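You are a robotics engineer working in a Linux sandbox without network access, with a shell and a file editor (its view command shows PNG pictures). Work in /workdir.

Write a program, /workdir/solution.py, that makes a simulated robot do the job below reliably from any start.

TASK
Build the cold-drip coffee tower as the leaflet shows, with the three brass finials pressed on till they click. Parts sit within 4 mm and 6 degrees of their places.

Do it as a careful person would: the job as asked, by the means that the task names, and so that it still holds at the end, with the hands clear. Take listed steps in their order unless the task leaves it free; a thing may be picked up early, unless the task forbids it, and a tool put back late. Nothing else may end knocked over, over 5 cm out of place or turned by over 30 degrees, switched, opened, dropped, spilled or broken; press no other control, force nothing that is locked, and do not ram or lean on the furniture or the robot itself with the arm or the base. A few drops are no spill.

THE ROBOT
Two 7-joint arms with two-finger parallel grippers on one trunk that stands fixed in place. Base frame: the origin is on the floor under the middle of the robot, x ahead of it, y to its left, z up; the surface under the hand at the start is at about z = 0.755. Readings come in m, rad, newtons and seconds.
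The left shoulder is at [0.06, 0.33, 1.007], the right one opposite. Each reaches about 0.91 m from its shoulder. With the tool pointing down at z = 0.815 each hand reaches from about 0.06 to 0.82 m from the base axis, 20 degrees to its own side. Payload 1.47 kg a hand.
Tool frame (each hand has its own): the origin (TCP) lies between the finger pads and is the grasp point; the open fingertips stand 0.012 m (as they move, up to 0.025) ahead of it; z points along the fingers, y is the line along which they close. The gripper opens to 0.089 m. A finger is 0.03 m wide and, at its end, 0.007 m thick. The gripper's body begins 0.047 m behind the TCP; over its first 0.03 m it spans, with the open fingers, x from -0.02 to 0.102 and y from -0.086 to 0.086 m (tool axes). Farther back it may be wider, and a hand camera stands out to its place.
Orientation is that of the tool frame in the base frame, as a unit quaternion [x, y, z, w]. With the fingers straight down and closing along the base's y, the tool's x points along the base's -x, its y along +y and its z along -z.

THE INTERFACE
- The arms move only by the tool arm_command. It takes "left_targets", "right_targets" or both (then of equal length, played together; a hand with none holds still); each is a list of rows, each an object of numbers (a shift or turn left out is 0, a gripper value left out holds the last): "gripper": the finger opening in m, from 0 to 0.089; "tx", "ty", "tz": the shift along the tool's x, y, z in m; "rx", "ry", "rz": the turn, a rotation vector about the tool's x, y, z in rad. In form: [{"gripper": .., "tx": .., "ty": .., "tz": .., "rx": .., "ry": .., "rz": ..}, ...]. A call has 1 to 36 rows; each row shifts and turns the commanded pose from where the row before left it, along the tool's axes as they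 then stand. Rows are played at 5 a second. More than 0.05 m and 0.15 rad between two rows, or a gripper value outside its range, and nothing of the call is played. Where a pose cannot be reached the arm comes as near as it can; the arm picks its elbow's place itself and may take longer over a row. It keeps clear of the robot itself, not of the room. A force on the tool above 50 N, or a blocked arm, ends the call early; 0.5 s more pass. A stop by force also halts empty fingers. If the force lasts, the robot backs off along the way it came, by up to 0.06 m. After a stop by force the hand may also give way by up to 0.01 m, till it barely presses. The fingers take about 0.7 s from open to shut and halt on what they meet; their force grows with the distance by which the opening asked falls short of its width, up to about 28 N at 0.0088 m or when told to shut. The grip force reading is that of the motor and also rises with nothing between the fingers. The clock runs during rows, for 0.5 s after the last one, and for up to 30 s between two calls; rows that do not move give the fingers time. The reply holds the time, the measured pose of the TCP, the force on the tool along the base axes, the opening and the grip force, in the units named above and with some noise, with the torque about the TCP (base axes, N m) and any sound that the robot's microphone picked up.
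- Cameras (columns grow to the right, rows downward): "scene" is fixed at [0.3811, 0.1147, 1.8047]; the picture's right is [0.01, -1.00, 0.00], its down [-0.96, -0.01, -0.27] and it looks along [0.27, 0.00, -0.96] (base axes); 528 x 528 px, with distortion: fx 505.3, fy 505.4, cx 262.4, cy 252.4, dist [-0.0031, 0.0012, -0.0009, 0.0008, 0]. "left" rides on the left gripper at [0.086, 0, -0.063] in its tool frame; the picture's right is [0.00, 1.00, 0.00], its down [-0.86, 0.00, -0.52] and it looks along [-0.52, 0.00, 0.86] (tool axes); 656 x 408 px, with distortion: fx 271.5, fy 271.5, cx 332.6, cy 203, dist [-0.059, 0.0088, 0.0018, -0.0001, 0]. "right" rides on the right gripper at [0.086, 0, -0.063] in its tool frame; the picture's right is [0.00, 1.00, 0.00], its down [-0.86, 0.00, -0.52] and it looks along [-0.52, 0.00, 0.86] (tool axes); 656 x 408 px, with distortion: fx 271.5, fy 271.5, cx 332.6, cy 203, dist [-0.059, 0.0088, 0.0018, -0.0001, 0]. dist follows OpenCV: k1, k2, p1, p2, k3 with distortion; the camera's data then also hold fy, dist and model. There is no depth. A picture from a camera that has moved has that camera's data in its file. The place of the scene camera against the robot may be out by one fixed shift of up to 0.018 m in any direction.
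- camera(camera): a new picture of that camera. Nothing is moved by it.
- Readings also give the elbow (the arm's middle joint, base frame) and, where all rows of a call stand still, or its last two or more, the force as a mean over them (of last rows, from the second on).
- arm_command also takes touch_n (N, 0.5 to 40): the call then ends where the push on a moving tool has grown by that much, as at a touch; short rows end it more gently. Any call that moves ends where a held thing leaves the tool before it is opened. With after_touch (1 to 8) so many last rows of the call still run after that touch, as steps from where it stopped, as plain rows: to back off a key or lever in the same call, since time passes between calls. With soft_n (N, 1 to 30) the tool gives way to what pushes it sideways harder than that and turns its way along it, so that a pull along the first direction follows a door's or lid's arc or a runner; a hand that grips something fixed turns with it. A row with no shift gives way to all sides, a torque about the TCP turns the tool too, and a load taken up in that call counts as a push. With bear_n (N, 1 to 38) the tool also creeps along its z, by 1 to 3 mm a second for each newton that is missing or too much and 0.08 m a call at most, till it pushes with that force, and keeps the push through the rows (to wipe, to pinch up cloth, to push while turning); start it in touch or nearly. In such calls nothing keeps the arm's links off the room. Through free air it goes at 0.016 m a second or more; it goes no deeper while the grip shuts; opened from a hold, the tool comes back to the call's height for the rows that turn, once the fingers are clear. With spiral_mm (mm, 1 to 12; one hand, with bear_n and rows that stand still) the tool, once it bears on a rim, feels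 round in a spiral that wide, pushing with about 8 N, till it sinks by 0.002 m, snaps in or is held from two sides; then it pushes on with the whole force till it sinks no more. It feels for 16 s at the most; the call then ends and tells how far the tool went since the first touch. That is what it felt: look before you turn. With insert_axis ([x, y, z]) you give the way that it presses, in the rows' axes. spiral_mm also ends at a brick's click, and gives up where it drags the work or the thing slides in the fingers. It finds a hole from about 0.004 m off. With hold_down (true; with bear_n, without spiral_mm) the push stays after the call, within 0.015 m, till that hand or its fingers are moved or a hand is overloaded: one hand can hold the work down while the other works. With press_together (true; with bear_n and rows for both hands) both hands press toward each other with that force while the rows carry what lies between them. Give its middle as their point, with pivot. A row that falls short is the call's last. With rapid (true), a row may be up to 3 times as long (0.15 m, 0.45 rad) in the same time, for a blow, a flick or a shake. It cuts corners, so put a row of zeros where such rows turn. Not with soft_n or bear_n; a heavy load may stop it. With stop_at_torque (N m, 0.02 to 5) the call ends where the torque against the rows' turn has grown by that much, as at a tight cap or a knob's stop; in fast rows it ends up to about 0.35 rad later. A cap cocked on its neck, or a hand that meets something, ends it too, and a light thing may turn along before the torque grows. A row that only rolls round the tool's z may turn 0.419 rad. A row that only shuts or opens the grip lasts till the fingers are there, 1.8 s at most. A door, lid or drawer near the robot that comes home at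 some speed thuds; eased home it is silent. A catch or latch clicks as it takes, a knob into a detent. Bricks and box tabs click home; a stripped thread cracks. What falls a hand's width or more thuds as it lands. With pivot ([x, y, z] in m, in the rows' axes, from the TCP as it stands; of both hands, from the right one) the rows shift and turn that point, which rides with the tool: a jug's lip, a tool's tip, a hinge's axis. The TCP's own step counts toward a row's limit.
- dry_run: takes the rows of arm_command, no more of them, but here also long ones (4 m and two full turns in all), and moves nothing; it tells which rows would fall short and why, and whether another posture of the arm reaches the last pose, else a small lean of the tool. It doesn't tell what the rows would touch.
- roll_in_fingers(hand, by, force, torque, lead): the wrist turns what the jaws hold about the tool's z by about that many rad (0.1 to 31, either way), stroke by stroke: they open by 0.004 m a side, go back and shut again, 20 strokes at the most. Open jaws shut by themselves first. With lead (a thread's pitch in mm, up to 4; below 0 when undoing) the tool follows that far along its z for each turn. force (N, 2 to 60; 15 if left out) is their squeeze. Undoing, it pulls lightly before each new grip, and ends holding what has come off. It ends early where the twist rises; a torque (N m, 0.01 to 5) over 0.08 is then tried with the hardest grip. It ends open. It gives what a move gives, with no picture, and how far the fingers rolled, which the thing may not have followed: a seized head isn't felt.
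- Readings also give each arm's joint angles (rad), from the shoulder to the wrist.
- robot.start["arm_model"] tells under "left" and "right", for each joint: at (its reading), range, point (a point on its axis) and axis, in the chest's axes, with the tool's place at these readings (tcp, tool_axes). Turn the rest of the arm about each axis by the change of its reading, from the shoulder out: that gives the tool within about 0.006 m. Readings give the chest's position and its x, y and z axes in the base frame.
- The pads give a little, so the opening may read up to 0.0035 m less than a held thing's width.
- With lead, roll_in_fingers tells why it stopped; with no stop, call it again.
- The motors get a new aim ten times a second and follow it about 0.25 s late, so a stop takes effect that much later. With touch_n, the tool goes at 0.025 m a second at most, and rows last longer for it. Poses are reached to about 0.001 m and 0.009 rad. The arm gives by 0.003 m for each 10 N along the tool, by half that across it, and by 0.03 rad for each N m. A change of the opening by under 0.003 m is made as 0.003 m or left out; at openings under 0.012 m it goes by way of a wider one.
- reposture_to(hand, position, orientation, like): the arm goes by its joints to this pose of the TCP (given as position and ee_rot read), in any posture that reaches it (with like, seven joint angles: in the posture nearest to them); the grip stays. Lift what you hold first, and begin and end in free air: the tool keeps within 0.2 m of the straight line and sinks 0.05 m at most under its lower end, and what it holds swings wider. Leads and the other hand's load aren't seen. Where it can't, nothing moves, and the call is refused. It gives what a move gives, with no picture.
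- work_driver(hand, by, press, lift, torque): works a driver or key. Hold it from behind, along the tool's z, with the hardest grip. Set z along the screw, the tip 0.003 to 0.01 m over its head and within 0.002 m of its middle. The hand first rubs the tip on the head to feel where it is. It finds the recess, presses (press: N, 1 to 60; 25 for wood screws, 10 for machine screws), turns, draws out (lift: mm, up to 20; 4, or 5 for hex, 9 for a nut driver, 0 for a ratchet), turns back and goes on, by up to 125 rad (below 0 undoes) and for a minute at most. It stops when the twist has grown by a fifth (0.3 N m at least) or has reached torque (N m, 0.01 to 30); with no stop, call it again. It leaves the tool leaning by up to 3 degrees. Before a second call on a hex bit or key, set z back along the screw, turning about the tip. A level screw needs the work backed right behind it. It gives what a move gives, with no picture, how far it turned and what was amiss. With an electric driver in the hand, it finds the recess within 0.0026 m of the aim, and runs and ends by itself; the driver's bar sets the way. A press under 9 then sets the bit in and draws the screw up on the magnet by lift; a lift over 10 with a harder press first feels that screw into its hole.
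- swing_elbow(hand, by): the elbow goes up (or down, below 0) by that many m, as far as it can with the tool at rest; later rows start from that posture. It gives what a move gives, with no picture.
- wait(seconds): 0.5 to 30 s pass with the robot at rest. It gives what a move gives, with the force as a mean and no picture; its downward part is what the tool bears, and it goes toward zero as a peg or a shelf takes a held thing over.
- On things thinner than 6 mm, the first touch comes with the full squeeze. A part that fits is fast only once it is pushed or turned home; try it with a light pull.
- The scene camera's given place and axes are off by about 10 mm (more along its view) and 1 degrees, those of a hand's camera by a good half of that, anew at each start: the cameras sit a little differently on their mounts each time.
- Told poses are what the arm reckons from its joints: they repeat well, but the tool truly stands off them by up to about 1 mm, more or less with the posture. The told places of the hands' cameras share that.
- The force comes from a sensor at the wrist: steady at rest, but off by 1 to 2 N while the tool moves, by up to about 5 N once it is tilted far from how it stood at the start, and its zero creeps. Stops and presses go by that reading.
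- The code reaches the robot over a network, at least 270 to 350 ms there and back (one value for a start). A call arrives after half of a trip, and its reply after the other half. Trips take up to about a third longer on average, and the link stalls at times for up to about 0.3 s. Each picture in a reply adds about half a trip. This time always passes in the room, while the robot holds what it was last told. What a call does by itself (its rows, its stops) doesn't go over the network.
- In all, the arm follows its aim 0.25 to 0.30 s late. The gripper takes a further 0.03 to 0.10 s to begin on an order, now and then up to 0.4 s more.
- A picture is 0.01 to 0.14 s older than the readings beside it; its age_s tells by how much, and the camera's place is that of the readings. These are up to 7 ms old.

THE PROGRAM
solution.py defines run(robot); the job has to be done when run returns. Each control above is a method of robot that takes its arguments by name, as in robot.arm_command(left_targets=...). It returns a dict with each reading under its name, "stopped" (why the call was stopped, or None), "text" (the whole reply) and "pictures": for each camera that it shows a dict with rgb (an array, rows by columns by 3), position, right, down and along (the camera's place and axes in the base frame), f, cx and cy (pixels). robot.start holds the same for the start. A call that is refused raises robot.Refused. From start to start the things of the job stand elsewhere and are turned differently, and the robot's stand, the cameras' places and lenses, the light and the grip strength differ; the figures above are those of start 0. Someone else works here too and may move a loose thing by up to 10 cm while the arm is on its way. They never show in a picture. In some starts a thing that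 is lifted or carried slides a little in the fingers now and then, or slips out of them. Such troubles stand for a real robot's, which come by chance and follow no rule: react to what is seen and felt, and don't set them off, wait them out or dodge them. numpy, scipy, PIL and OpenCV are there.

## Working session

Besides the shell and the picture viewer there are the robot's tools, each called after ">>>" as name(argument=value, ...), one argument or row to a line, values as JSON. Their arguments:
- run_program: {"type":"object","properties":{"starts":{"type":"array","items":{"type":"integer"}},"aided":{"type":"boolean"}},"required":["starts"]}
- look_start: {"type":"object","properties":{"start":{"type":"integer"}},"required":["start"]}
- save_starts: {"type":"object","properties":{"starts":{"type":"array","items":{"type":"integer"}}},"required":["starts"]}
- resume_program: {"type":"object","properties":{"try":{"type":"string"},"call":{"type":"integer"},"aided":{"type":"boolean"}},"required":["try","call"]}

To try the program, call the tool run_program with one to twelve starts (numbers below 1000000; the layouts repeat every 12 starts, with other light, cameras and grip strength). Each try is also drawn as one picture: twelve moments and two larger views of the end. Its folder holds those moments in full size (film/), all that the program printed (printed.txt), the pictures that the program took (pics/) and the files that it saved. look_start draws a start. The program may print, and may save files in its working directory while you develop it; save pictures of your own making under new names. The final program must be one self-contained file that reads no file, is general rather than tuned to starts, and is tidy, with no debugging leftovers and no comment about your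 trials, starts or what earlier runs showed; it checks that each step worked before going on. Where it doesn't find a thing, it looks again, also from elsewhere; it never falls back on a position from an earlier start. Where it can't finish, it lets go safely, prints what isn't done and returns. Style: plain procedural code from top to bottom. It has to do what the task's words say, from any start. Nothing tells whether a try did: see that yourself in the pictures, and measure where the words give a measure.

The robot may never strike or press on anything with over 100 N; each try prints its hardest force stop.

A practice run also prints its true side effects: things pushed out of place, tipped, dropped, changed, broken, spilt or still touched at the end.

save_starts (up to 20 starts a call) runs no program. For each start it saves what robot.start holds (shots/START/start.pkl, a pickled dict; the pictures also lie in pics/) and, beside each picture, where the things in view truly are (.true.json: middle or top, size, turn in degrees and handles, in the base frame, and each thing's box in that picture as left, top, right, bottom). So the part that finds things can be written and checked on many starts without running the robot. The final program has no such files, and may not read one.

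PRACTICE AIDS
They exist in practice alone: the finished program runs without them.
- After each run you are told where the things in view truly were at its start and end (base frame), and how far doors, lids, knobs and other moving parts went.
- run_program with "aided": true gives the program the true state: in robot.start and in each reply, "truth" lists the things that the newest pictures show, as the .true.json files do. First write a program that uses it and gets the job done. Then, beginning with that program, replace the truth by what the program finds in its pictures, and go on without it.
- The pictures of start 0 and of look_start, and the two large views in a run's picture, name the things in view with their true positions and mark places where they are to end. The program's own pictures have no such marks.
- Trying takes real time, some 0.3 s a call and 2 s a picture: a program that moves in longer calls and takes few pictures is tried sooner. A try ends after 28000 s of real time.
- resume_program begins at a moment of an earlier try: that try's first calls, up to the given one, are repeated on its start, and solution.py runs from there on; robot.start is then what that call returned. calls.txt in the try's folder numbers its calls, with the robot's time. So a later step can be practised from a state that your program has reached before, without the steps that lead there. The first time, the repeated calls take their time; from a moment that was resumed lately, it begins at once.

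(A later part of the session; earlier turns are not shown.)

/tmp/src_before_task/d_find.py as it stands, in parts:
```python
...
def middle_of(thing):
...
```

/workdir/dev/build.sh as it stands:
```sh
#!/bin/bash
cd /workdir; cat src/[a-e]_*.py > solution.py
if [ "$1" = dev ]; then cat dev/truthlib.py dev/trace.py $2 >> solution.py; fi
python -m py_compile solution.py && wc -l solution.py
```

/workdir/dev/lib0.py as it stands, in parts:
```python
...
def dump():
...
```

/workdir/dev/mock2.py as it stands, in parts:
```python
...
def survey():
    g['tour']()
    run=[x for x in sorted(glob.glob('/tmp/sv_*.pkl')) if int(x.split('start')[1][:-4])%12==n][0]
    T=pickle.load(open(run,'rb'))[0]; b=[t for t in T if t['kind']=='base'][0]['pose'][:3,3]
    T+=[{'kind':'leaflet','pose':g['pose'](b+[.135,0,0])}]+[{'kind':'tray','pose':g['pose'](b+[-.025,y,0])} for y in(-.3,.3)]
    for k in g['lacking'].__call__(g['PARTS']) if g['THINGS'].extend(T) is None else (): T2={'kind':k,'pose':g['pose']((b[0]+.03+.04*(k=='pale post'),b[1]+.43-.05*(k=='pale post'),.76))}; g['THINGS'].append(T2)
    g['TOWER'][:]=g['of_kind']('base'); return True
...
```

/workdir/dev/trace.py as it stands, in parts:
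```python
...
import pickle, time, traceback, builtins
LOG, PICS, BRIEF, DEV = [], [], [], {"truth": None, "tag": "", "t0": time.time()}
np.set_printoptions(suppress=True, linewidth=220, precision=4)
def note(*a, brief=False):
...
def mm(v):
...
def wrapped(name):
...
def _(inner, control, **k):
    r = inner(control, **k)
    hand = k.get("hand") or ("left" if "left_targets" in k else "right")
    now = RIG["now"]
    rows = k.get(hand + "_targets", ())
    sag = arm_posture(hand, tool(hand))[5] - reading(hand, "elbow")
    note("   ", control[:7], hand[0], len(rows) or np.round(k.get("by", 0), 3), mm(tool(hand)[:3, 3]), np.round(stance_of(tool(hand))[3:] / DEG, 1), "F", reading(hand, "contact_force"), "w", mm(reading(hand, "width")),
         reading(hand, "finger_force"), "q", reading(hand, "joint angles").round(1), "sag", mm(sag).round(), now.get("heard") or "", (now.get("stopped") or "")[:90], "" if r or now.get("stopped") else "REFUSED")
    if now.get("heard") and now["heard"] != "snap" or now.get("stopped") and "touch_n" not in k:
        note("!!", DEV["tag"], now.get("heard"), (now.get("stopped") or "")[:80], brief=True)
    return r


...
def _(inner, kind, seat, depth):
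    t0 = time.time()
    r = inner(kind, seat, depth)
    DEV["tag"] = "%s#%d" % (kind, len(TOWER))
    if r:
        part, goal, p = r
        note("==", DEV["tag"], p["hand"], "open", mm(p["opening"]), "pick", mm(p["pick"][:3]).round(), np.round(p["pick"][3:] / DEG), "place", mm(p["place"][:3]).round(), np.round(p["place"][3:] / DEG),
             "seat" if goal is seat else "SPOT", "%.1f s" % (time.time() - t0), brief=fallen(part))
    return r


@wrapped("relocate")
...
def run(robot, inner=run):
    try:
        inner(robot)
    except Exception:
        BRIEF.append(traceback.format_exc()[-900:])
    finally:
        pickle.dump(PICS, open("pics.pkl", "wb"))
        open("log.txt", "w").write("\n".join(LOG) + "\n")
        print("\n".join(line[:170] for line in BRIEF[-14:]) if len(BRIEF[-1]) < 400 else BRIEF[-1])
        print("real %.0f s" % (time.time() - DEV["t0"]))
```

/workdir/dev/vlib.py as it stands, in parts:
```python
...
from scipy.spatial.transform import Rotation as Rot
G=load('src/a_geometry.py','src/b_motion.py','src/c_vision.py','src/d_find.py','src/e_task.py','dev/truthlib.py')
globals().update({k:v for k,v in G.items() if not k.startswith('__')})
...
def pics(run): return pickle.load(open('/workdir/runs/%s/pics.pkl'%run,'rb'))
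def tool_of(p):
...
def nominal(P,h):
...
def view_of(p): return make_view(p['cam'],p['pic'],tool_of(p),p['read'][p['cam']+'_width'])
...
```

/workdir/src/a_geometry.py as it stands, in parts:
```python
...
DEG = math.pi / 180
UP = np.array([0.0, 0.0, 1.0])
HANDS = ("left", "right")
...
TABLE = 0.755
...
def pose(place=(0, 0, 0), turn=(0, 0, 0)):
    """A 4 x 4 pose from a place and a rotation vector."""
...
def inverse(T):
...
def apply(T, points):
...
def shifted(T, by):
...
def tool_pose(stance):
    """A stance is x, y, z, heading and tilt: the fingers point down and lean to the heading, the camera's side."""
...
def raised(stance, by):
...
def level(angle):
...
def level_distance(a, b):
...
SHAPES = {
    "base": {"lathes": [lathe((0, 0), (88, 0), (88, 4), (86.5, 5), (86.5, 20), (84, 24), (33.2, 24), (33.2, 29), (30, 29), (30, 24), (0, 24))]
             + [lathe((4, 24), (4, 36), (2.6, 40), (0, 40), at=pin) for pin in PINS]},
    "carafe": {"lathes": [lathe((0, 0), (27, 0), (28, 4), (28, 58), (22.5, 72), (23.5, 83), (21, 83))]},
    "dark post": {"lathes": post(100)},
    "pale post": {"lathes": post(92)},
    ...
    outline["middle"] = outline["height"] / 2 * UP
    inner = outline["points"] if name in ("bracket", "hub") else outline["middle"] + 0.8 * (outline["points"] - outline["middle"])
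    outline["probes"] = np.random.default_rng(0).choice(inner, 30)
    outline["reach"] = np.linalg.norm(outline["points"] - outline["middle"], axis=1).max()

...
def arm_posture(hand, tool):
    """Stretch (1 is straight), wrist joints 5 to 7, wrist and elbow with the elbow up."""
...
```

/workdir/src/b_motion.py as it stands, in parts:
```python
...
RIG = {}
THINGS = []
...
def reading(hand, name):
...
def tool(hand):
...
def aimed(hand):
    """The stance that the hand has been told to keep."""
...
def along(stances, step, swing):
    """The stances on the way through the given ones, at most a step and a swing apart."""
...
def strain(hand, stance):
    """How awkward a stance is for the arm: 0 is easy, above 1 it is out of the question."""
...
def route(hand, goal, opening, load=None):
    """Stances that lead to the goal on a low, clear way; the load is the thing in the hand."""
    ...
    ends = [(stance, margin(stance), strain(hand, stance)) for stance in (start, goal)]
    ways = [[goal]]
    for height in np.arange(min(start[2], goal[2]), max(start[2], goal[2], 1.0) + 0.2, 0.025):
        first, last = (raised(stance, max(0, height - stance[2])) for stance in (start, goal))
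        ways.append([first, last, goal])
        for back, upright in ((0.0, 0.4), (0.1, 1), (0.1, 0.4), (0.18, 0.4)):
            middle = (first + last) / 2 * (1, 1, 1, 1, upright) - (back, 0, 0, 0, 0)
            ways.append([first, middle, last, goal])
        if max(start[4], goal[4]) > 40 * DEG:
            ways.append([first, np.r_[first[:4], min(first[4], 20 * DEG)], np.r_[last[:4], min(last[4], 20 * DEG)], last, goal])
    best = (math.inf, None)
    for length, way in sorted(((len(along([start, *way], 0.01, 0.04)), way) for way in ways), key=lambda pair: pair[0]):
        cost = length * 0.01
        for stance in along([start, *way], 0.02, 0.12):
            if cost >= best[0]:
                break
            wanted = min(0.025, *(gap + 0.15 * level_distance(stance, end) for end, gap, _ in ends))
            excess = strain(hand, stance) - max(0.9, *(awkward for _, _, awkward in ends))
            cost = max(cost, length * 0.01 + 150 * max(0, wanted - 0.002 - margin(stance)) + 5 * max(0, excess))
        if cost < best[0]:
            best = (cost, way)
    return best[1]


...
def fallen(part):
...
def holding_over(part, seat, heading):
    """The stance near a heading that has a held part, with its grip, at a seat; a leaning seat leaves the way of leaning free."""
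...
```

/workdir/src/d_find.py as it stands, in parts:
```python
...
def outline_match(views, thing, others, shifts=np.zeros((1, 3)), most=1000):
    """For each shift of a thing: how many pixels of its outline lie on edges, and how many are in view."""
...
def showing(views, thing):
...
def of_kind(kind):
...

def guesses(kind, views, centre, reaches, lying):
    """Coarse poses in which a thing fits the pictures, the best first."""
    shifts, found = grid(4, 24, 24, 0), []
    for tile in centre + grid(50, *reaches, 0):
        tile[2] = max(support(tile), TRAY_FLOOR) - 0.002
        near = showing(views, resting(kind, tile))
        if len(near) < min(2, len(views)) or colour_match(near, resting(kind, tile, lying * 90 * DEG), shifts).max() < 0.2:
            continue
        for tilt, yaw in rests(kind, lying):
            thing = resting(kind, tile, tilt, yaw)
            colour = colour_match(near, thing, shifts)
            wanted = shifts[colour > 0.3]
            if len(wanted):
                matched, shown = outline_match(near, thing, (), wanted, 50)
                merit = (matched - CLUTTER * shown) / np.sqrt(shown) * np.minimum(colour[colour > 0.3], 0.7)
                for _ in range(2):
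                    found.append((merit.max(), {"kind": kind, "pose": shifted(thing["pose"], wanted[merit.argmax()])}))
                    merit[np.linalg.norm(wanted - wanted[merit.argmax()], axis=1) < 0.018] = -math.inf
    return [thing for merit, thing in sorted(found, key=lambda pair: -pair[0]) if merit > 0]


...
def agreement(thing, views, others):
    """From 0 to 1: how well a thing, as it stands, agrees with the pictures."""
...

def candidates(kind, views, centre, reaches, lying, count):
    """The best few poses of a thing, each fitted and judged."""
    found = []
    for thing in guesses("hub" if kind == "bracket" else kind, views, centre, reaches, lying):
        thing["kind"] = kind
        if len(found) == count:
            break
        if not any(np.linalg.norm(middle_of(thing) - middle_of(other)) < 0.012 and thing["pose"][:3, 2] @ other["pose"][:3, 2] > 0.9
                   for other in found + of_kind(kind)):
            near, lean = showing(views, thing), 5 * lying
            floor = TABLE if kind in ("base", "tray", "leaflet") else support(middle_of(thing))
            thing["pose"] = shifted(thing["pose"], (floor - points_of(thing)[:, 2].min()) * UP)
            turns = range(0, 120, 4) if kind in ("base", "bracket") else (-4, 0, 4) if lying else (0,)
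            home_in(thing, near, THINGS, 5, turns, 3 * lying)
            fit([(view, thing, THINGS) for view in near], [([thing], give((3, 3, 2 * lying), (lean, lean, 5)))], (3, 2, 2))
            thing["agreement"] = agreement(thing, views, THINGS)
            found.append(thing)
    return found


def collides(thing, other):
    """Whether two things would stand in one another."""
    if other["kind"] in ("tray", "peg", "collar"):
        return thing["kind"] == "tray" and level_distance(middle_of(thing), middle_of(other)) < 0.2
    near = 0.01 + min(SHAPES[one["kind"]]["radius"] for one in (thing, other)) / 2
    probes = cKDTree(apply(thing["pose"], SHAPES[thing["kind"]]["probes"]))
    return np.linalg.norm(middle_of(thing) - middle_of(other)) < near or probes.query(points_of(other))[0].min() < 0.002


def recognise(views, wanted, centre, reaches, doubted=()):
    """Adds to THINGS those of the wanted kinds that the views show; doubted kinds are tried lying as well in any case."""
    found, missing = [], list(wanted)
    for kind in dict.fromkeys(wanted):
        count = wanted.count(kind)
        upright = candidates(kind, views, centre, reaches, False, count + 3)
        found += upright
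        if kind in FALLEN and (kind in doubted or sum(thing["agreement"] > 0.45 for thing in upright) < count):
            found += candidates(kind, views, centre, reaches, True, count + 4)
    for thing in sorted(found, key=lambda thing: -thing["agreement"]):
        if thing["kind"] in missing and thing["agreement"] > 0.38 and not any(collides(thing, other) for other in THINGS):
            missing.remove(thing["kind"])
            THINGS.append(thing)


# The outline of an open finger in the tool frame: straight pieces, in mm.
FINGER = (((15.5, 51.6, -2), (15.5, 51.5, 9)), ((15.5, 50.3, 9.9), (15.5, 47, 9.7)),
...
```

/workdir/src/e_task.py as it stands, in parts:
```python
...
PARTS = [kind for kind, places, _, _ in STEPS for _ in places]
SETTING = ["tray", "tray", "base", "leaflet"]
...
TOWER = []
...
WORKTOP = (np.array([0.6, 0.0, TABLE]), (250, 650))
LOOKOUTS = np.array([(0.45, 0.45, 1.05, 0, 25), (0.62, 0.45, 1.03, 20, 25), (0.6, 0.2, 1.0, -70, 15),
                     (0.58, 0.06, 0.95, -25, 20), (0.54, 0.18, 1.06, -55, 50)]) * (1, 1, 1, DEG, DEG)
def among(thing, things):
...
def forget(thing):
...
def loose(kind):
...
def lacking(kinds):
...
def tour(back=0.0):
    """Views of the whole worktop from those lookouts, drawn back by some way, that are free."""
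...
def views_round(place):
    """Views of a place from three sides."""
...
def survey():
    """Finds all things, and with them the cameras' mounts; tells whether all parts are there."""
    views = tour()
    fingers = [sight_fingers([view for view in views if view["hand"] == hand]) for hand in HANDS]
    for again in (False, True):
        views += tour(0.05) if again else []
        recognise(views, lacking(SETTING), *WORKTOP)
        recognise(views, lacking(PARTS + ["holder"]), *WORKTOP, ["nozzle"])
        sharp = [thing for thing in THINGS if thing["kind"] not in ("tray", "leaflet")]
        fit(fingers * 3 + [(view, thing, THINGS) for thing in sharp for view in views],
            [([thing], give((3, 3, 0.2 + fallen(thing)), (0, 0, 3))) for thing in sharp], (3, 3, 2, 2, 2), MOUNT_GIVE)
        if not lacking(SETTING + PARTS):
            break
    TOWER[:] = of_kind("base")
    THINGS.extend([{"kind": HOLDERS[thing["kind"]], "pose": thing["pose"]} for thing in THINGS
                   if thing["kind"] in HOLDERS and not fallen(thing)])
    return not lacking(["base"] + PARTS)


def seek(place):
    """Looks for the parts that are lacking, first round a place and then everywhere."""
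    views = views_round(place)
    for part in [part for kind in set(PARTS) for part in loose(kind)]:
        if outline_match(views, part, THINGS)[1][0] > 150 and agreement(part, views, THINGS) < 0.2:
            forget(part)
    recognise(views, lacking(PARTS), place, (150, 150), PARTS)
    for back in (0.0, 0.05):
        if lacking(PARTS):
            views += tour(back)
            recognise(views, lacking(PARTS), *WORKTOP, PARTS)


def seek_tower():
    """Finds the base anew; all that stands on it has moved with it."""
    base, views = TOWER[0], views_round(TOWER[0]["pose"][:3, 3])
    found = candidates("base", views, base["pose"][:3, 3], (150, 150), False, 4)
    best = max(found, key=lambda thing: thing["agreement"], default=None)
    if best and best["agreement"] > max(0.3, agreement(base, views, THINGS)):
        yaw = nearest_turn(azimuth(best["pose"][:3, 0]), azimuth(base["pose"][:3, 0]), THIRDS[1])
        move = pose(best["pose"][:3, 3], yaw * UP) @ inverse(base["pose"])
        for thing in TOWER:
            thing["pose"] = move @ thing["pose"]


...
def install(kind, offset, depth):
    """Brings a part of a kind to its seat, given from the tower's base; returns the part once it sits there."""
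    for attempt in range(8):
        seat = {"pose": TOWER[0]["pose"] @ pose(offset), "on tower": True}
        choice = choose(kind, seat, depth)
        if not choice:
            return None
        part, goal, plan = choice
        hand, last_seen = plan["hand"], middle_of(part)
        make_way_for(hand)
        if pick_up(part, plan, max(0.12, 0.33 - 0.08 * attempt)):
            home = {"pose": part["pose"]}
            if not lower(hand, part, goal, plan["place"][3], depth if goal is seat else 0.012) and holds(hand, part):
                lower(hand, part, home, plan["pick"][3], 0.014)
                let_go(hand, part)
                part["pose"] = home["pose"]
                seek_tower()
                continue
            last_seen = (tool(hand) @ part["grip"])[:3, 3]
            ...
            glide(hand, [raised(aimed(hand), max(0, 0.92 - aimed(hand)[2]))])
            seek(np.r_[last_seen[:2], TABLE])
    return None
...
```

```bash
cd /workdir && python - <<'E'
import re
s=open('src/d_find.py').read()
s=s.replace('''    """Whether two things would stand in one another."""
    if other["kind"] in ("tray", "peg", "collar"):''','''    """Whether two things would stand in one another, or the first in or behind the leaflet."""
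    if other["kind"] == "leaflet":
        x, y, _ = apply(inverse(other["pose"]), middle_of(thing))
        return x > -0.005 and abs(y) < 0.22
    if other["kind"] in ("tray", "peg", "collar"):''')
old=s[s.index('def recognise('):s.index('# The outline of an open finger')]
new='''def recognise(views, wanted, centre, reaches, least, fallen_too=()):
    """Adds to THINGS those of the wanted kinds that the views show well enough; some kinds are tried lying as well."""
    found, missing = [], list(wanted)
    for kind in dict.fromkeys(wanted):
        for lying in (False, True) if kind in FALLEN and kind in fallen_too else (False,):
            found += candidates(kind, views, centre, reaches, lying, wanted.count(kind) + 3 + lying)
    for thing in sorted(found, key=lambda thing: -thing["agreement"]):
        if thing["kind"] in missing and thing["agreement"] > least and not any(collides(thing, other) for other in THINGS):
            missing.remove(thing["kind"])
            THINGS.append(thing)


'''
s=s.replace(old,new)
s=s.replace('''        if not any(np.linalg.norm(middle_of(thing) - middle_of(other)) < 0.012 and thing["pose"][:3, 2] @ other["pose"][:3, 2] > 0.9
                   for other in found + of_kind(kind)):
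''','''        known = any(np.linalg.norm(middle_of(thing) - middle_of(other)) < 0.012 and thing["pose"][:3, 2] @ other["pose"][:3, 2] > 0.9
                    for other in found + of_kind(kind))
        if not known and not any(collides(thing, leaflet) for leaflet in of_kind("leaflet")):
''')
open('src/d_find.py','w').write(s)

s=open('src/e_task.py').read()
old=s[s.index('    for again in (False, True):\n        views += tour(0.05)'):s.index('        sharp = [thing')]
new='''    for least, back, fallen_too in ((0.5, None, ["nozzle"]), (0.43, None, ["nozzle"]), (0.38, 0.05, PARTS)):
        views += tour(back) if back else []
        recognise(views, lacking(SETTING), *WORKTOP, 0.38)
        recognise(views, lacking(PARTS + ["holder"]), *WORKTOP, least, fallen_too)
'''
s=s.replace(old,new)
s=s.replace('''        if not lacking(SETTING + PARTS):
            break''','''        if not lacking(SETTING + PARTS + ["holder"]):
            break''')
old=s[s.index('    for part in [part for kind in set(PARTS)'):s.index('def seek_tower')]
new='''    for part in [part for kind in set(PARTS) for part in loose(kind)]:
        near = showing(views, part)
        if outline_match(near, part, THINGS)[1][0] > 150 and agreement(part, near, THINGS) < 0.2:
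            forget(part)
    recognise(views, lacking(PARTS), place, (150, 150), 0.5, PARTS)
    for back, least in ((0.0, 0.45), (0.05, 0.38)):
        if lacking(PARTS):
            views += tour(back)
            recognise(views, lacking(PARTS), *WORKTOP, least, PARTS)


'''
s=s.replace(old,new)
open('src/e_task.py','w').write(s)
E
cat > dev/s3.py <<'E'
"survey offline, then the best false candidates of each kind"
from vlib import *
run=sys.argv[1]; P=pics(run); S=[p for p in P if 'survey' in p['tag']]
for h in HANDS: RIG[h]={'mount':nominal(P,h)}
V=[view_of(q) for q in S]; tours=[V[:10],V[10:]]
G['tour']=lambda back=0: (print('tour',back),tours.pop(0))[1]
t0=time.time(); inner=G['recognise']
def rec(views,wanted,*a):
    inner(views,wanted,*a); print('  rec',len(wanted),a[2],'left',lacking(SETTING+PARTS+['holder']) if len(wanted)!=4 else '','%.0f s'%(time.time()-t0))
G['recognise']=rec
print(run,survey())
pickle.dump((THINGS,{h:RIG[h]['mount'] for h in HANDS}),open('/tmp/sw_%s.pkl'%run,'wb'))
V=V[:10]
ring=np.array([0.007*level(a) for a in np.arange(8)*math.pi/4]+[0.014*level(a+.4) for a in np.arange(8)*math.pi/4])
def base(t):
    m,s=outline_match(V,t,THINGS,ring); return np.median(m/s)
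print('true',[(t['kind'][:6],round(t['agreement'],2),round(agreement(t,V,THINGS),2),round(base(t),2)) for t in THINGS if 'agreement' in t])
if len(sys.argv)>2:
  for kind in dict.fromkeys(PARTS):
    for lying in (False,True):
        if lying and kind not in FALLEN: continue
        c=[t for t in candidates(kind,V,*WORKTOP,lying,5) if not any(collides(t,o) for o in THINGS)]
        print('false',kind,lying,[(np.round(middle_of(t)*1000)[:2].tolist(),round(t['agreement'],2),round(base(t),2)) for t in sorted(c,key=lambda t:-t['agreement'])[:2]])
E
cd dev; export OMP_NUM_THREADS=1; (python s3.py 008_start25 f > /tmp/o25.txt 2>&1 &  python s3.py 008_start0 f > /tmp/o0.txt 2>&1; wait); sed 's/np.float64//g' /tmp/o25.txt /tmp/o0.txt
```

```text
tour 0
  rec 4 0.38 left  33 s
  rec 18 0.5 left ['chamber', 'reservoir', 'holder'] 58 s
  rec 0 0.38 left ['chamber', 'reservoir', 'holder'] 60 s
  rec 3 0.43 left [] 64 s
008_start25 True
true [('leafle', 0.81, 0.84, (0.24)), ('base', 0.71, 0.75, (0.29)), ('tray', 0.55, 0.57, (0.26)), ('tray', 0.53, 0.57, (0.31)), ('dark p', 0.76, 0.79, (0.17)), ('dark p', 0.73, 0.77, (0.18)), ('finial', 0.7, 0.77, (0.09)), ('finial', 0.66, 0.75, (0.09)), ('finial', 0.66, 0.74, (0.1)), ('dark p', 0.66, 0.71, (0.17)), ('pale p', 0.64, 0.69, (0.17)), ('lid', 0.64, 0.72, (0.21)), ('pale p', 0.64, 0.66, (0.16)), ('carafe', 0.62, 0.66, (0.22)), ('pale p', 0.6, 0.65, (0.19)), ('nozzle', 0.55, 0.59, (0.2)), ('bracke', 0.55, 0.6, (0.19)), ('bracke', 0.54, 0.6, (0.17)), ('filter', 0.53, 0.62, (0.12)), ('holder', 0.5, 0.5, (0.17)), ('chambe', 0.47, 0.46, (0.17)), ('reserv', 0.45, 0.44, (0.21))]
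false carafe False [([662.0, -36.0], 0.28, (0.1)), ([374.0, 608.0], 0.11, (0.13))]
false carafe True [([612.0, 664.0], 0.51, (0.23)), ([614.0, 666.0], 0.5, (0.21))]
false dark post False [([698.0, -440.0], 0.36, (0.13)), ([360.0, 477.0], 0.26, (0.2))]
false dark post True [([523.0, 266.0], 0.37, (0.19))]
false bracket False [([715.0, -428.0], 0.07, (0.06))]
false chamber False [([331.0, -603.0], 0.06, (0.07)), ([326.0, 613.0], 0.03, (0.05))]
false chamber True [([704.0, 374.0], 0.29, (0.13)), ([712.0, 275.0], 0.21, (0.14))]
false filter False [([559.0, 311.0], 0.13, (0.09))]
false filter True [([384.0, -603.0], 0.3, (0.15)), ([347.0, -648.0], 0.3, (0.16))]
false pale post False [([356.0, 477.0], 0.21, (0.22)), ([366.0, 457.0], 0.2, (0.19))]
false pale post True [([748.0, 327.0], 0.27, (0.15)), ([746.0, 358.0], 0.22, (0.17))]
false finial False []
false finial True []
false nozzle False []
false nozzle True []
false reservoir False []
false reservoir True [([727.0, -411.0], 0.19, (0.18)), ([723.0, -403.0], 0.15, (0.17))]
false lid False [([710.0, -248.0], 0.52, (0.27))]
false lid True []
tour 0
  rec 4 0.38 left  35 s
  rec 18 0.5 left ['chamber', 'pale post', 'pale post', 'reservoir'] 62 s
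  rec 0 0.38 left ['chamber', 'pale post', 'pale post', 'reservoir'] 63 s
  rec 4 0.43 left  67 s
tour 0.05
  rec 0 0.38 left ['pale post'] 68 s
  rec 1 0.38 left [] 74 s
008_start0 True
true [('base', 0.72, 0.78, (0.27)), ('leafle', 0.7, 0.61, (0.35)), ('tray', 0.55, 0.59, (0.29)), ('tray', 0.51, 0.58, (0.32)), ('dark p', 0.65, 0.73, (0.16)), ('dark p', 0.65, 0.66, (0.13)), ('dark p', 0.63, 0.68, (0.12)), ('lid', 0.62, 0.71, (0.18)), ('pale p', 0.61, 0.69, (0.15)), ('finial', 0.6, 0.81, (0.1)), ('finial', 0.6, 0.82, (0.1)), ('holder', 0.57, 0.58, (0.15)), ('finial', 0.56, 0.79, (0.1)), ('carafe', 0.56, 0.67, (0.22)), ('nozzle', 0.54, 0.61, (0.21)), ('bracke', 0.52, 0.59, (0.19)), ('bracke', 0.52, 0.6, (0.19)), ('filter', 0.5, 0.69, (0.11)), ('pale p', 0.58, 0.6, (0.16)), ('reserv', 0.56, 0.6, (0.16)), ('chambe', 0.47, 0.5, (0.17)), ('pale p', 0.53, 0.32, (0.11))]
false carafe False []
false carafe True [([600.0, 588.0], 0.25, (0.05)), ([624.0, 588.0], 0.24, (0.05))]
false dark post False [([357.0, 517.0], 0.25, (0.17)), ([361.0, 493.0], 0.22, (0.15))]
false dark post True [([582.0, -603.0], 0.4, (0.17)), ([607.0, -604.0], 0.38, (0.17))]
false bracket False []
false chamber False [([347.0, -672.0], 0.12, (0.09)), ([324.0, -629.0], 0.08, (0.09))]
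false chamber True [([614.0, -614.0], 0.38, (0.16)), ([616.0, -644.0], 0.34, (0.17))]
false filter False [([341.0, -671.0], 0.06, (0.08))]
false filter True [([417.0, -593.0], 0.4, (0.22)), ([383.0, 595.0], 0.31, (0.15))]
false pale post False [([358.0, 514.0], 0.11, (0.16)), ([335.0, 495.0], 0.11, (0.15))]
false pale post True [([325.0, 508.0], 0.11, (0.12)), ([329.0, 509.0], 0.1, (0.14))]
false finial False []
false finial True []
false nozzle False []
false nozzle True []
false reservoir False []
false reservoir True [([340.0, -642.0], 0.18, (0.18)), ([724.0, -313.0], 0.1, (0.12))]
false lid False [([712.0, -114.0], 0.55, (0.21))]
false lid True []
```

```bash
cd /workdir && python - <<'E'
s=open('src/a_geometry.py').read()
s=s.replace('''    inner = outline["points"] if name in ("bracket", "hub") else outline["middle"] + 0.8 * (outline["points"] - outline["middle"])
    outline["probes"] = np.random.default_rng(0).choice(inner, 30)
''','''    inward = 0 if name in ("base", "bracket", "hub") else 0.2
    outline["core"] = outline["points"] + inward * (outline["middle"] - outline["points"])
    outline["probes"] = np.random.default_rng(0).choice(outline["core"], 30)
''')
open('src/a_geometry.py','w').write(s)
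s=open('src/d_find.py').read()
old=s[s.index('    near = 0.01 + min(SHAPES'):s.index('def recognise(')]
new='''    one, two = (apply(each["pose"], SHAPES[each["kind"]]["core"]) for each in (thing, other))
    return np.linalg.norm(middle_of(thing) - middle_of(other)) < 0.015 or cKDTree(one).query(two)[0].min() < 0.0015


'''
s=s.replace(old,new)
old=s[s.index('def recognise('):s.index('# The outline of an open finger')]
new='''def recognise(views, wanted, area, likeliest, least, fallen_too=()):
    """Adds to THINGS those of the wanted kinds that the views show well enough, rather near the likeliest place than far."""
    found, missing = [], list(wanted)
    for kind in dict.fromkeys(wanted):
        for lying in (False, True) if kind in FALLEN and kind in fallen_too else (False,):
            found += candidates(kind, views, area, lying, wanted.count(kind) + 3 + lying)
    for thing in sorted(found, key=lambda thing: 0.2 * level_distance(middle_of(thing), likeliest) - thing["agreement"]):
        if thing["kind"] in missing and thing["agreement"] > least and not any(collides(thing, other) for other in THINGS):
            missing.remove(thing["kind"])
            THINGS.append(thing)


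'''
s=s.replace(old,new)
s=s.replace('def candidates(kind, views, centre, reaches, lying, count):\n    """The best few poses of a thing, each fitted and judged."""','def candidates(kind, views, area, lying, count):\n    """The best few poses of a thing in an area, a centre and its reaches in mm; each is fitted and judged."""')
s=s.replace('kind, views, centre, reaches, lying):\n        thing["kind"]','kind, views, *area, lying):\n        thing["kind"]')
open('src/d_find.py','w').write(s)
s=open('src/e_task.py').read()
s=s.replace('lacking(SETTING), *WORKTOP, 0.38)','lacking(SETTING), WORKTOP, WORKTOP[0], 0.38)')
s=s.replace('*WORKTOP, least, fallen_too)','WORKTOP, WORKTOP[0], least, fallen_too)')
s=s.replace('lacking(PARTS), place, (150, 150), 0.5, PARTS)','lacking(PARTS), (place, AROUND), place, 0.5, PARTS)')
s=s.replace('lacking(PARTS), *WORKTOP, least, PARTS)','lacking(PARTS), WORKTOP, place, least, PARTS)')
s=s.replace('views, base["pose"][:3, 3], (150, 150), False, 4)','views, (base["pose"][:3, 3], AROUND), False, 4)')
s=s.replace('LOOKOUTS = np.array','AROUND = (150, 150)\nLOOKOUTS = np.array')
open('src/e_task.py','w').write(s)
s=open('src/b_motion.py').read()
old=s[s.index('        if max(start[4], goal[4]) > 40 * DEG:'):s.index('    best = (math.inf, None)\n    for length, way')]
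new='''        easy = [np.r_[stance[:4], np.clip(stance[4], 15 * DEG, 25 * DEG)] for stance in (first, last)]
        for stub in (0.04, 1) if max(abs(start[4] - 20 * DEG), abs(goal[4] - 20 * DEG)) > 15 * DEG else ():
            out, home = (raised(end, min(stub, top[2] - end[2])) for end, top in ((start, first), (goal, last)))
            ways.append([out, *easy, home, goal])
'''
s=s.replace(old,new)
s=s.replace('+ 5 * max(0, excess))','+ 20 * max(0, excess))')
open('src/b_motion.py','w').write(s)
E
cat > dev/p2.py <<'E'
from vlib import *
P=pics('008_start10'); p=P[80]; THINGS[:]=p['things']; TOWER[:]=[t for t,f in zip(THINGS,p['tower']) if f]
part=loose('nozzle')[0]; T=tool_of(p); part['grip']=inverse(T)@part['pose']
RIG['right']={'aim':shifted(T,.025*UP),'heading':0}
seat=TOWER[0]['pose']@pose((0,0,.214)); goal=raised(holding_over(part,seat,37*DEG),.05)
t=time.time(); w=route('right',goal,.027,part); print(time.time()-t)
for s in along([aimed('right'),*w],.03,.15): print((s*[1000,1000,1000,1/DEG,1/DEG]).round(),round(strain('right',s),2),round(arm_posture('right',tool_pose(s))[0],3))
for z in (.87,.9,.936,.947): print(z,arm_posture('right',tool_pose([.666,-.1,z,-2*DEG,-12*DEG]))[0])
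E
cd dev; python p2.py
```

```text
3.7557315826416016
[ 667. -100.  851.   -2.  -12.] 0.95 0.97
[ 667. -100.  876.   -2.  -12.] 1.02 0.977
[645. -85. 889.   0. -10.] 0.69 0.945
[622. -70. 901.   3.  -8.] 0.38 0.916
[600. -56. 914.   5.  -6.] 0.08 0.888
[578. -41. 926.   8.  -4.] 0 0.862
[556. -27. 939.  10.  -2.] 0 0.838
[533. -12. 951.  12.  -0.] 0 0.817
[511.   2. 963.  15.   2.] 0 0.797
[489.  17. 976.  17.   4.] 0 0.78
[511.  31. 988.  20.   7.] 0 0.803
[ 534.   46. 1001.   22.   11.] 0 0.825
[ 557.   61. 1013.   25.   14.] 0 0.847
[ 579.   75. 1026.   27.   17.] 0 0.869
[ 602.   90. 1038.   30.   21.] 0.11 0.891
[ 625.  104. 1050.   32.   24.] 0.35 0.913
[ 648.  119. 1063.   35.   28.] 0.59 0.936
[ 670.  133. 1075.   37.   31.] 0.84 0.959
[ 670.  133. 1075.   37.   31.] 0.84 0.959
0.87 0.9749329601284018
0.9 0.9846832452430246
0.936 0.9990730840631437
0.947 1.0040406666828936
```

```bash
cd /workdir && python - <<'E'
s=open('src/e_task.py').read()
old='''        if not choice:
            return None
'''
new='''        if not choice:
            places = [middle_of(part) for part in loose(kind)] + [seat["pose"][:3, 3]]
            THINGS[:] = [thing for thing in THINGS if not among(thing, loose(kind))]
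            seek(places[0])
            continue
'''
assert old in s
s=s.replace(old,new)
s=s.replace('''    """Looks for the parts that are lacking, first round a place and then everywhere."""
    views = views_round(place)''','''    """Looks for the parts that are lacking, first round a place and then everywhere."""
    place = np.r_[place[:2], TABLE]
    views = views_round(place)''')
s=s.replace('seek(np.r_[last_seen[:2], TABLE])','seek(last_seen)')
open('src/e_task.py','w').write(s)
s=open('dev/trace.py').read()
s=s.replace('''    if now.get("heard") and now["heard"] != "snap"''','''    if "short" in now.get("text", "") or "reach" in now.get("text", ""):
        note("!! text", [l for l in now["text"].splitlines() if "short" in l or "reach" in l][0][:200], brief=True)
    if now.get("heard") and now["heard"] != "snap"''')
s=s.replace('''             "seat" if goal is seat else "SPOT", "%.1f s" % (time.time() - t0), brief=fallen(part))
''','''             "seat" if goal is seat else "SPOT", "%.1f s" % (time.time() - t0), brief=fallen(part))
    else:
        note("!! no plan", DEV["tag"], brief=True)
''')
s=s.replace('''        print("\\n".join(line[:170] for line in BRIEF[-14:]) if len(BRIEF[-1]) < 400 else BRIEF[-1])''','''        open("brief.txt", "w").write("\\n".join(BRIEF) + "\\n")
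        print("" if len(BRIEF[-1]) < 400 else BRIEF[-1])''')
open('dev/trace.py','w').write(s)
E
cat > dev/drops.py <<'E'


# ======== practice: let parts fall on the way
DROP = {"done": set(), "row": None, "rng": None, "first": 0}


@wrapped("travel")
def _(inner, hand, goal, opening=None, load=None):
    if DROP["rng"] is None:
        DROP["rng"] = np.random.default_rng(int(RIG["robot"].start["pictures"]["left"]["rgb"].sum()))
        DROP["first"] = DROP["rng"].choice([0, 5, 11])
    if load is not None and len(TOWER) not in DROP["done"]:
        DROP["done"].add(len(TOWER))
        if len(TOWER) > DROP["first"] and DROP["rng"].random() < 0.7:
            DROP["row"] = DROP["rng"].random()
    return inner(hand, goal, opening, load)


@wrapped("play")
def _(inner, hand, rows, **k):
    if DROP["row"] is None:
        return inner(hand, rows, **k)
    share, DROP["row"] = DROP["row"], None
    at = int(1 + share ** 2 * max(1, len(rows) - 9))
    rows = [dict(row) for row in rows[:at + 2]]
    rows[at]["gripper"] = float(reading(hand, "width")) + 0.005
    inner(hand, rows)
    note("DROP", DEV["tag"], "row", at, mm(tool(hand)[:3, 3]).round(), brief=True)
    return False
E
dev/build.sh dev dev/drops.py; cd dev; sed -i "s#/tmp/sv_\*.pkl#/tmp/sv_*.pkl#" mock2.py; ls /tmp/sv_* | head -3; cd ..; dev/build.sh dev; cd dev; timeout 500 python mock2.py 1 | tail -22 | cut -c1-150
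```

```text
1494 solution.py
/tmp/sv_006_start0.pkl
/tmp/sv_006_start1.pkl
/tmp/sv_006_start4.pkl
1465 solution.py
The tower is built and its three finials have clicked.Traceback (most recent call last):
  File "/workdir/dev/mock2.py", line 44, in <module>
    t=time.time(); g['run'](r); print(time.time()-t, r.r['time'])
                   ~~~~~~~~^^^
  File "built", line 1464, in run
IndexError: list index out of range
```

```bash
cd /workdir && sed -i 's/^LOG, PICS, BRIEF, DEV = \[\], \[\], \[\], /LOG, PICS, BRIEF, DEV = [], [], [""], /' dev/trace.py && dev/build.sh dev dev/drops.py
```

```text
1494 solution.py
```

>>> run_program(
  starts=[100,101,102,103,104,105],
  aided=true,
)

```text
start 100: the program ran to its end; ended at 990 s after 305 calls; force stops 0; side effects: none; picture: runs/009_start100/film.png
truly, at the start (base frame, m): tower base middle [0.625, 0.049, 0.775], turned -86.0 degrees; dark post middle [0.646, 0.465, 0.822], turned -93.0 degrees; pale post middle [0.692, 0.41, 0.818], turned -93.0 degrees; dark post middle [0.641, 0.36, 0.822], turned -93.0 degrees; pale post middle [0.688, 0.313, 0.818], turned -93.0 degrees; dark post middle [0.636, 0.27, 0.822], turned -93.0 degrees; pale post middle [0.683, 0.223, 0.818], turned -93.0 degrees; tower bracket middle [0.542, 0.416, 0.765], turned -93.0 degrees; tower bracket middle [0.56, 0.297, 0.765], turned -33.0 degrees; amber carafe middle [0.66, -0.15, 0.801], turned -90.0 degrees; coffee chamber middle [0.66, -0.24, 0.794], turned -90.0 degrees; ceramic filter middle [0.525, -0.155, 0.793], turned -90.0 degrees; drip nozzle middle [0.752, -0.282, 0.775], turned -50.0 degrees; water reservoir middle [0.66, -0.33, 0.803], turned -90.0 degrees; reservoir lid middle [0.525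, -0.335, 0.773], turned -90.0 degrees; brass finial middle [0.582, -0.195, 0.773], turned -90.0 degrees
truly, at the end (base frame, m): tower base middle [0.625, 0.049, 0.775], turned -86.0 degrees; pale post middle [0.588, 0.103, 0.947], turned -125.0 degrees; dark post middle [0.597, -0.008, 0.841], turned -158.0 degrees; pale post middle [0.596, -0.009, 0.947], turned -124.0 degrees; pale post middle [0.689, 0.054, 0.947], turned -147.0 degrees; tower bracket middle [0.618, 0.035, 0.986], turned 154.0 degrees; tower bracket middle [0.616, 0.063, 0.884], turned 34.0 degrees; amber carafe middle [0.625, 0.049, 0.82], turned -113.0 degrees; coffee chamber middle [0.625, 0.05, 0.911], turned -15.0 degrees; ceramic filter middle [0.624, 0.049, 0.926], turned -177.0 degrees; drip nozzle middle [0.752, -0.282, 0.775], turned -50.0 degrees; water reservoir middle [0.66, -0.33, 0.803], turned -90.0 degrees; reservoir lid middle [0.525, -0.335, 0.773], turned -90.0 degrees; brass finial middle [0.689, 0.054, 1.004], turned -144.0 degrees; brass finial middle [0.584, -0.061, 0.765], turned -22.0 degrees; brass finial middle [0.596, -0.009, 1.004], turned 7.0 degrees
Not done: placing the finial, nozzle, reservoir, lid.

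real 1982 s

start 101: the program ran to its end; ended at 1651 s after 575 calls; force stops 0; side effects: none; picture: runs/009_start101/film.png
truly, at the start (base frame, m): tower base middle [0.605, -0.023, 0.775], turned -95.0 degrees; dark post middle [0.64, 0.414, 0.822], turned -94.0 degrees; pale post middle [0.686, 0.359, 0.818], turned -94.0 degrees; dark post middle [0.634, 0.309, 0.822], turned -94.0 degrees; pale post middle [0.68, 0.261, 0.818], turned -94.0 degrees; dark post middle [0.628, 0.22, 0.822], turned -94.0 degrees; pale post middle [0.674, 0.172, 0.818], turned -94.0 degrees; tower bracket middle [0.536, 0.367, 0.765], turned -94.0 degrees; tower bracket middle [0.552, 0.247, 0.765], turned -34.0 degrees; amber carafe middle [0.66, -0.2, 0.801], turned -90.0 degrees; coffee chamber middle [0.66, -0.29, 0.794], turned -90.0 degrees; ceramic filter middle [0.525, -0.205, 0.793], turned -90.0 degrees; drip nozzle middle [0.433, -0.358, 0.775], turned 149.0 degrees; water reservoir middle [0.66, -0.38, 0.803], turned -90.0 degrees; reservoir lid middle [0.525, -0.385, 0.773], turned -90.0 degrees; brass finial middle [0.582, -0.245, 0.773], turned -90.0 degrees
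truly, at the end (base frame, m): tower base middle [0.605, -0.023, 0.775], turned -95.0 degrees; dark post middle [0.568, -0.075, 0.841], turned -18.0 degrees; pale post middle [0.686, 0.359, 0.818], turned -94.0 degrees; dark post middle [0.577, 0.036, 0.841], turned -131.0 degrees; pale post middle [0.68, 0.261, 0.818], turned -94.0 degrees; dark post middle [0.669, -0.028, 0.841], turned 176.0 degrees; pale post middle [0.674, 0.172, 0.818], turned -94.0 degrees; tower bracket middle [0.536, 0.367, 0.765], turned -94.0 degrees; tower bracket middle [0.598, -0.008, 0.884], turned 25.0 degrees; amber carafe middle [0.605, -0.023, 0.82], turned -123.0 degrees; coffee chamber middle [0.605, -0.022, 0.911], turned -23.0 degrees; ceramic filter middle [0.539, -0.123, 0.793], turned -128.0 degrees; drip nozzle middle [0.433, -0.358, 0.775], turned 149.0 degrees; water reservoir middle [0.661, -0.38, 0.803], turned -82.0 degrees; reservoir lid middle [0.525, -0.385, 0.773], turned -90.0 degrees; brass finial middle [0.582, -0.245, 0.773], turned -90.0 degrees
Not done: placing the filter, pale post, bracket, finial, nozzle, reservoir, lid.

real 3589 s

start 102: the program ran to its end; ended at 2344 s after 803 calls; force stops 0; side effects: none; picture: runs/009_start102/film.png
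truly, at the start (base frame, m): tower base middle [0.65, 0.102, 0.775], turned -100.0 degrees; dark post middle [0.673, 0.523, 0.822], turned -85.0 degrees; pale post middle [0.727, 0.475, 0.818], turned -85.0 degrees; dark post middle [0.683, 0.418, 0.822], turned -85.0 degrees; pale post middle [0.736, 0.378, 0.818], turned -85.0 degrees; dark post middle [0.691, 0.328, 0.822], turned -85.0 degrees; pale post middle [0.744, 0.288, 0.818], turned -85.0 degrees; tower bracket middle [0.577, 0.46, 0.765], turned -85.0 degrees; tower bracket middle [0.611, 0.344, 0.765], turned -25.0 degrees; amber carafe middle [0.717, -0.119, 0.801], turned -94.0 degrees; coffee chamber middle [0.711, -0.208, 0.794], turned -94.0 degrees; ceramic filter middle [0.582, -0.113, 0.793], turned -94.0 degrees; drip nozzle middle [0.534, -0.368, 0.775], turned -80.0 degrees; water reservoir middle [0.704, -0.298, 0.803], turned -94.0 degrees; reservoir lid middle [0.569, -0.293, 0.773], turned -94.0 degrees; brass finial middle [0.636, -0.158, 0.773], turned -94.0 degrees
truly, at the end (base frame, m): tower base middle [0.65, 0.102, 0.775], turned -100.0 degrees; dark post middle [0.608, 0.053, 0.841], turned -119.0 degrees; pale post middle [0.608, 0.053, 0.947], turned -124.0 degrees; dark post middle [0.628, 0.163, 0.841], turned -140.0 degrees; pale post middle [0.628, 0.163, 0.947], turned -106.0 degrees; dark post middle [0.713, 0.09, 0.841], turned -75.0 degrees; pale post middle [0.713, 0.09, 0.947], turned -142.0 degrees; tower bracket middle [0.666, 0.099, 0.986], turned -101.0 degrees; tower bracket middle [0.645, 0.117, 0.884], turned 20.0 degrees; amber carafe middle [0.65, 0.103, 0.82], turned -116.0 degrees; coffee chamber middle [0.65, 0.102, 0.911], turned -18.0 degrees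; ceramic filter middle [0.649, 0.102, 0.926], turned -61.0 degrees; drip nozzle middle [0.65, 0.102, 0.989], turned -1.0 degrees; water reservoir middle [0.65, 0.103, 1.039], turned -11.0 degrees; reservoir lid middle [0.577, -0.171, 0.789], turned -20.0 degrees; brass finial middle [0.713, 0.09, 1.004], turned -138.0 degrees
Not done: placing the lid.

real 4648 s

start 103: the program ran to its end; ended at 780 s after 302 calls; force stops 0; side effects: none; picture: runs/009_start103/film.png
truly, at the start (base frame, m): tower base middle [0.589, -0.027, 0.775], turned -82.0 degrees; dark post middle [0.634, 0.373, 0.822], turned -90.0 degrees; pale post middle [0.684, 0.321, 0.818], turned -90.0 degrees; dark post middle [0.635, 0.268, 0.822], turned -90.0 degrees; pale post middle [0.685, 0.223, 0.818], turned -90.0 degrees; dark post middle [0.636, 0.178, 0.822], turned -90.0 degrees; pale post middle [0.685, 0.133, 0.818], turned -90.0 degrees; tower bracket middle [0.533, 0.318, 0.765], turned -90.0 degrees; tower bracket middle [0.558, 0.2, 0.765], turned -30.0 degrees; amber carafe middle [0.67, -0.254, 0.801], turned -91.0 degrees; coffee chamber middle [0.669, -0.344, 0.794], turned -91.0 degrees; ceramic filter middle [0.535, -0.257, 0.793], turned -91.0 degrees; drip nozzle middle [0.417, -0.395, 0.775], turned -124.0 degrees; water reservoir middle [0.667, -0.434, 0.803], turned -91.0 degrees; reservoir lid middle [0.532, -0.437, 0.773], turned -91.0 degrees; brass finial middle [0.591, -0.298, 0.773], turned -91.0 degrees
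truly, at the end (base frame, m): tower base middle [0.589, -0.027, 0.775], turned -82.0 degrees; dark post middle [0.549, 0.023, 0.841], turned -126.0 degrees; pale post middle [0.549, 0.024, 0.947], turned -120.0 degrees; dark post middle [0.565, -0.087, 0.841], turned -142.0 degrees; pale post middle [0.565, -0.087, 0.947], turned -120.0 degrees; dark post middle [0.653, -0.018, 0.841], turned -95.0 degrees; pale post middle [0.653, -0.018, 0.947], turned -132.0 degrees; tower bracket middle [0.583, -0.042, 0.986], turned 158.0 degrees; tower bracket middle [0.579, -0.015, 0.884], turned 39.0 degrees; amber carafe middle [0.589, -0.027, 0.82], turned -108.0 degrees; coffee chamber middle [0.588, -0.027, 0.911], turned -19.0 degrees; ceramic filter middle [0.588, -0.026, 0.926], turned 31.0 degrees; drip nozzle middle [0.588, -0.026, 0.989], turned -15.0 degrees; water reservoir middle [0.588, -0.026, 1.039], turned -31.0 degrees; reservoir lid middle [0.589, -0.026, 1.088], turned 22.0 degrees; brass finial middle [0.653, -0.018, 1.004], turned -130.0 degrees
The tower is built and its three finials have clicked.

real 1523 s

start 104: the program ran to its end; ended at 1594 s after 542 calls; force stops 0; side effects: none; picture: runs/009_start104/film.png
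truly, at the start (base frame, m): tower base middle [0.576, 0.093, 0.775], turned -90.0 degrees; dark post middle [0.644, 0.515, 0.822], turned -97.0 degrees; pale post middle [0.686, 0.457, 0.818], turned -97.0 degrees; dark post middle [0.631, 0.411, 0.822], turned -97.0 degrees; pale post middle [0.673, 0.36, 0.818], turned -97.0 degrees; dark post middle [0.619, 0.322, 0.822], turned -97.0 degrees; pale post middle [0.662, 0.271, 0.818], turned -97.0 degrees; tower bracket middle [0.536, 0.475, 0.765], turned -97.0 degrees; tower bracket middle [0.545, 0.355, 0.765], turned -37.0 degrees; amber carafe middle [0.66, -0.1, 0.801], turned -90.0 degrees; coffee chamber middle [0.66, -0.19, 0.794], turned -90.0 degrees; ceramic filter middle [0.525, -0.105, 0.793], turned -90.0 degrees; drip nozzle middle [0.451, -0.282, 0.775], turned 38.0 degrees; water reservoir middle [0.66, -0.28, 0.803], turned -90.0 degrees; reservoir lid middle [0.525, -0.285, 0.773], turned -90.0 degrees; brass finial middle [0.582, -0.145, 0.773], turned -90.0 degrees
truly, at the end (base frame, m): tower base middle [0.576, 0.093, 0.775], turned -90.0 degrees; dark post middle [0.544, 0.038, 0.841], turned -126.0 degrees; pale post middle [0.686, 0.457, 0.818], turned -97.0 degrees; dark post middle [0.544, 0.149, 0.841], turned -136.0 degrees; pale post middle [0.673, 0.36, 0.818], turned -97.0 degrees; dark post middle [0.64, 0.093, 0.841], turned -119.0 degrees; pale post middle [0.662, 0.271, 0.818], turned -97.0 degrees; tower bracket middle [0.536, 0.475, 0.765], turned -97.0 degrees; tower bracket middle [0.569, 0.079, 0.884], turned 150.0 degrees; amber carafe middle [0.577, 0.093, 0.82], turned -101.0 degrees; coffee chamber middle [0.628, -0.016, 0.789], turned -29.0 degrees; ceramic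 filter middle [0.525, -0.105, 0.793], turned -90.0 degrees; drip nozzle middle [0.451, -0.282, 0.775], turned 38.0 degrees; water reservoir middle [0.66, -0.28, 0.803], turned -90.0 degrees; reservoir lid middle [0.525, -0.285, 0.773], turned -90.0 degrees; brass finial middle [0.582, -0.145, 0.773], turned -90.0 degrees
Not done: placing the chamber, filter, pale post, bracket, finial, nozzle, reservoir, lid.

real 3986 s

start 105: the program ran to its end; ended at 1536 s after 576 calls; force stops 0; side effects: none; picture: runs/009_start105/film.png
truly, at the start (base frame, m): tower base middle [0.611, 0.088, 0.775], turned -88.0 degrees; dark post middle [0.638, 0.515, 0.822], turned -90.0 degrees; pale post middle [0.687, 0.463, 0.818], turned -90.0 degrees; dark post middle [0.638, 0.41, 0.822], turned -90.0 degrees; pale post middle [0.687, 0.365, 0.818], turned -90.0 degrees; dark post middle [0.638, 0.32, 0.822], turned -90.0 degrees; pale post middle [0.687, 0.275, 0.818], turned -90.0 degrees; tower bracket middle [0.536, 0.461, 0.765], turned -90.0 degrees; tower bracket middle [0.56, 0.343, 0.765], turned -30.0 degrees; amber carafe middle [0.66, -0.1, 0.801], turned -90.0 degrees; coffee chamber middle [0.66, -0.19, 0.794], turned -90.0 degrees; ceramic filter middle [0.525, -0.105, 0.793], turned -90.0 degrees; drip nozzle middle [0.433, -0.262, 0.775], turned 18.0 degrees; water reservoir middle [0.66, -0.28, 0.803], turned -90.0 degrees; reservoir lid middle [0.525, -0.285, 0.773], turned -90.0 degrees; brass finial middle [0.582, -0.145, 0.773], turned -90.0 degrees
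truly, at the end (base frame, m): tower base middle [0.611, 0.088, 0.775], turned -88.0 degrees; dark post middle [0.581, 0.032, 0.841], turned -84.0 degrees; dark post middle [0.675, 0.091, 0.841], turned -128.0 degrees; pale post middle [0.674, 0.091, 0.947], turned -99.0 degrees; dark post middle [0.577, 0.143, 0.841], turned -150.0 degrees; pale post middle [0.698, 0.134, 0.785], turned -1.0 degrees; tower bracket middle [0.531, 0.465, 0.765], turned -89.0 degrees; tower bracket middle [0.602, 0.102, 0.884], turned 32.0 degrees; amber carafe middle [0.61, 0.088, 0.82], turned -102.0 degrees; coffee chamber middle [0.611, 0.088, 0.911], turned -9.0 degrees; ceramic filter middle [0.61, 0.088, 0.926], turned 135.0 degrees; drip nozzle middle [0.433, -0.262, 0.775], turned 18.0 degrees; water reservoir middle [0.66, -0.28, 0.803], turned -90.0 degrees; reservoir lid middle [0.525, -0.285, 0.773], turned -90.0 degrees; brass finial middle [0.582, -0.145, 0.773], turned -90.0 degrees; brass finial middle [0.582, -0.195, 0.773], turned -90.0 degrees
Not done: placing the pale post, bracket, finial, nozzle, reservoir, lid.

real 2458 s
```

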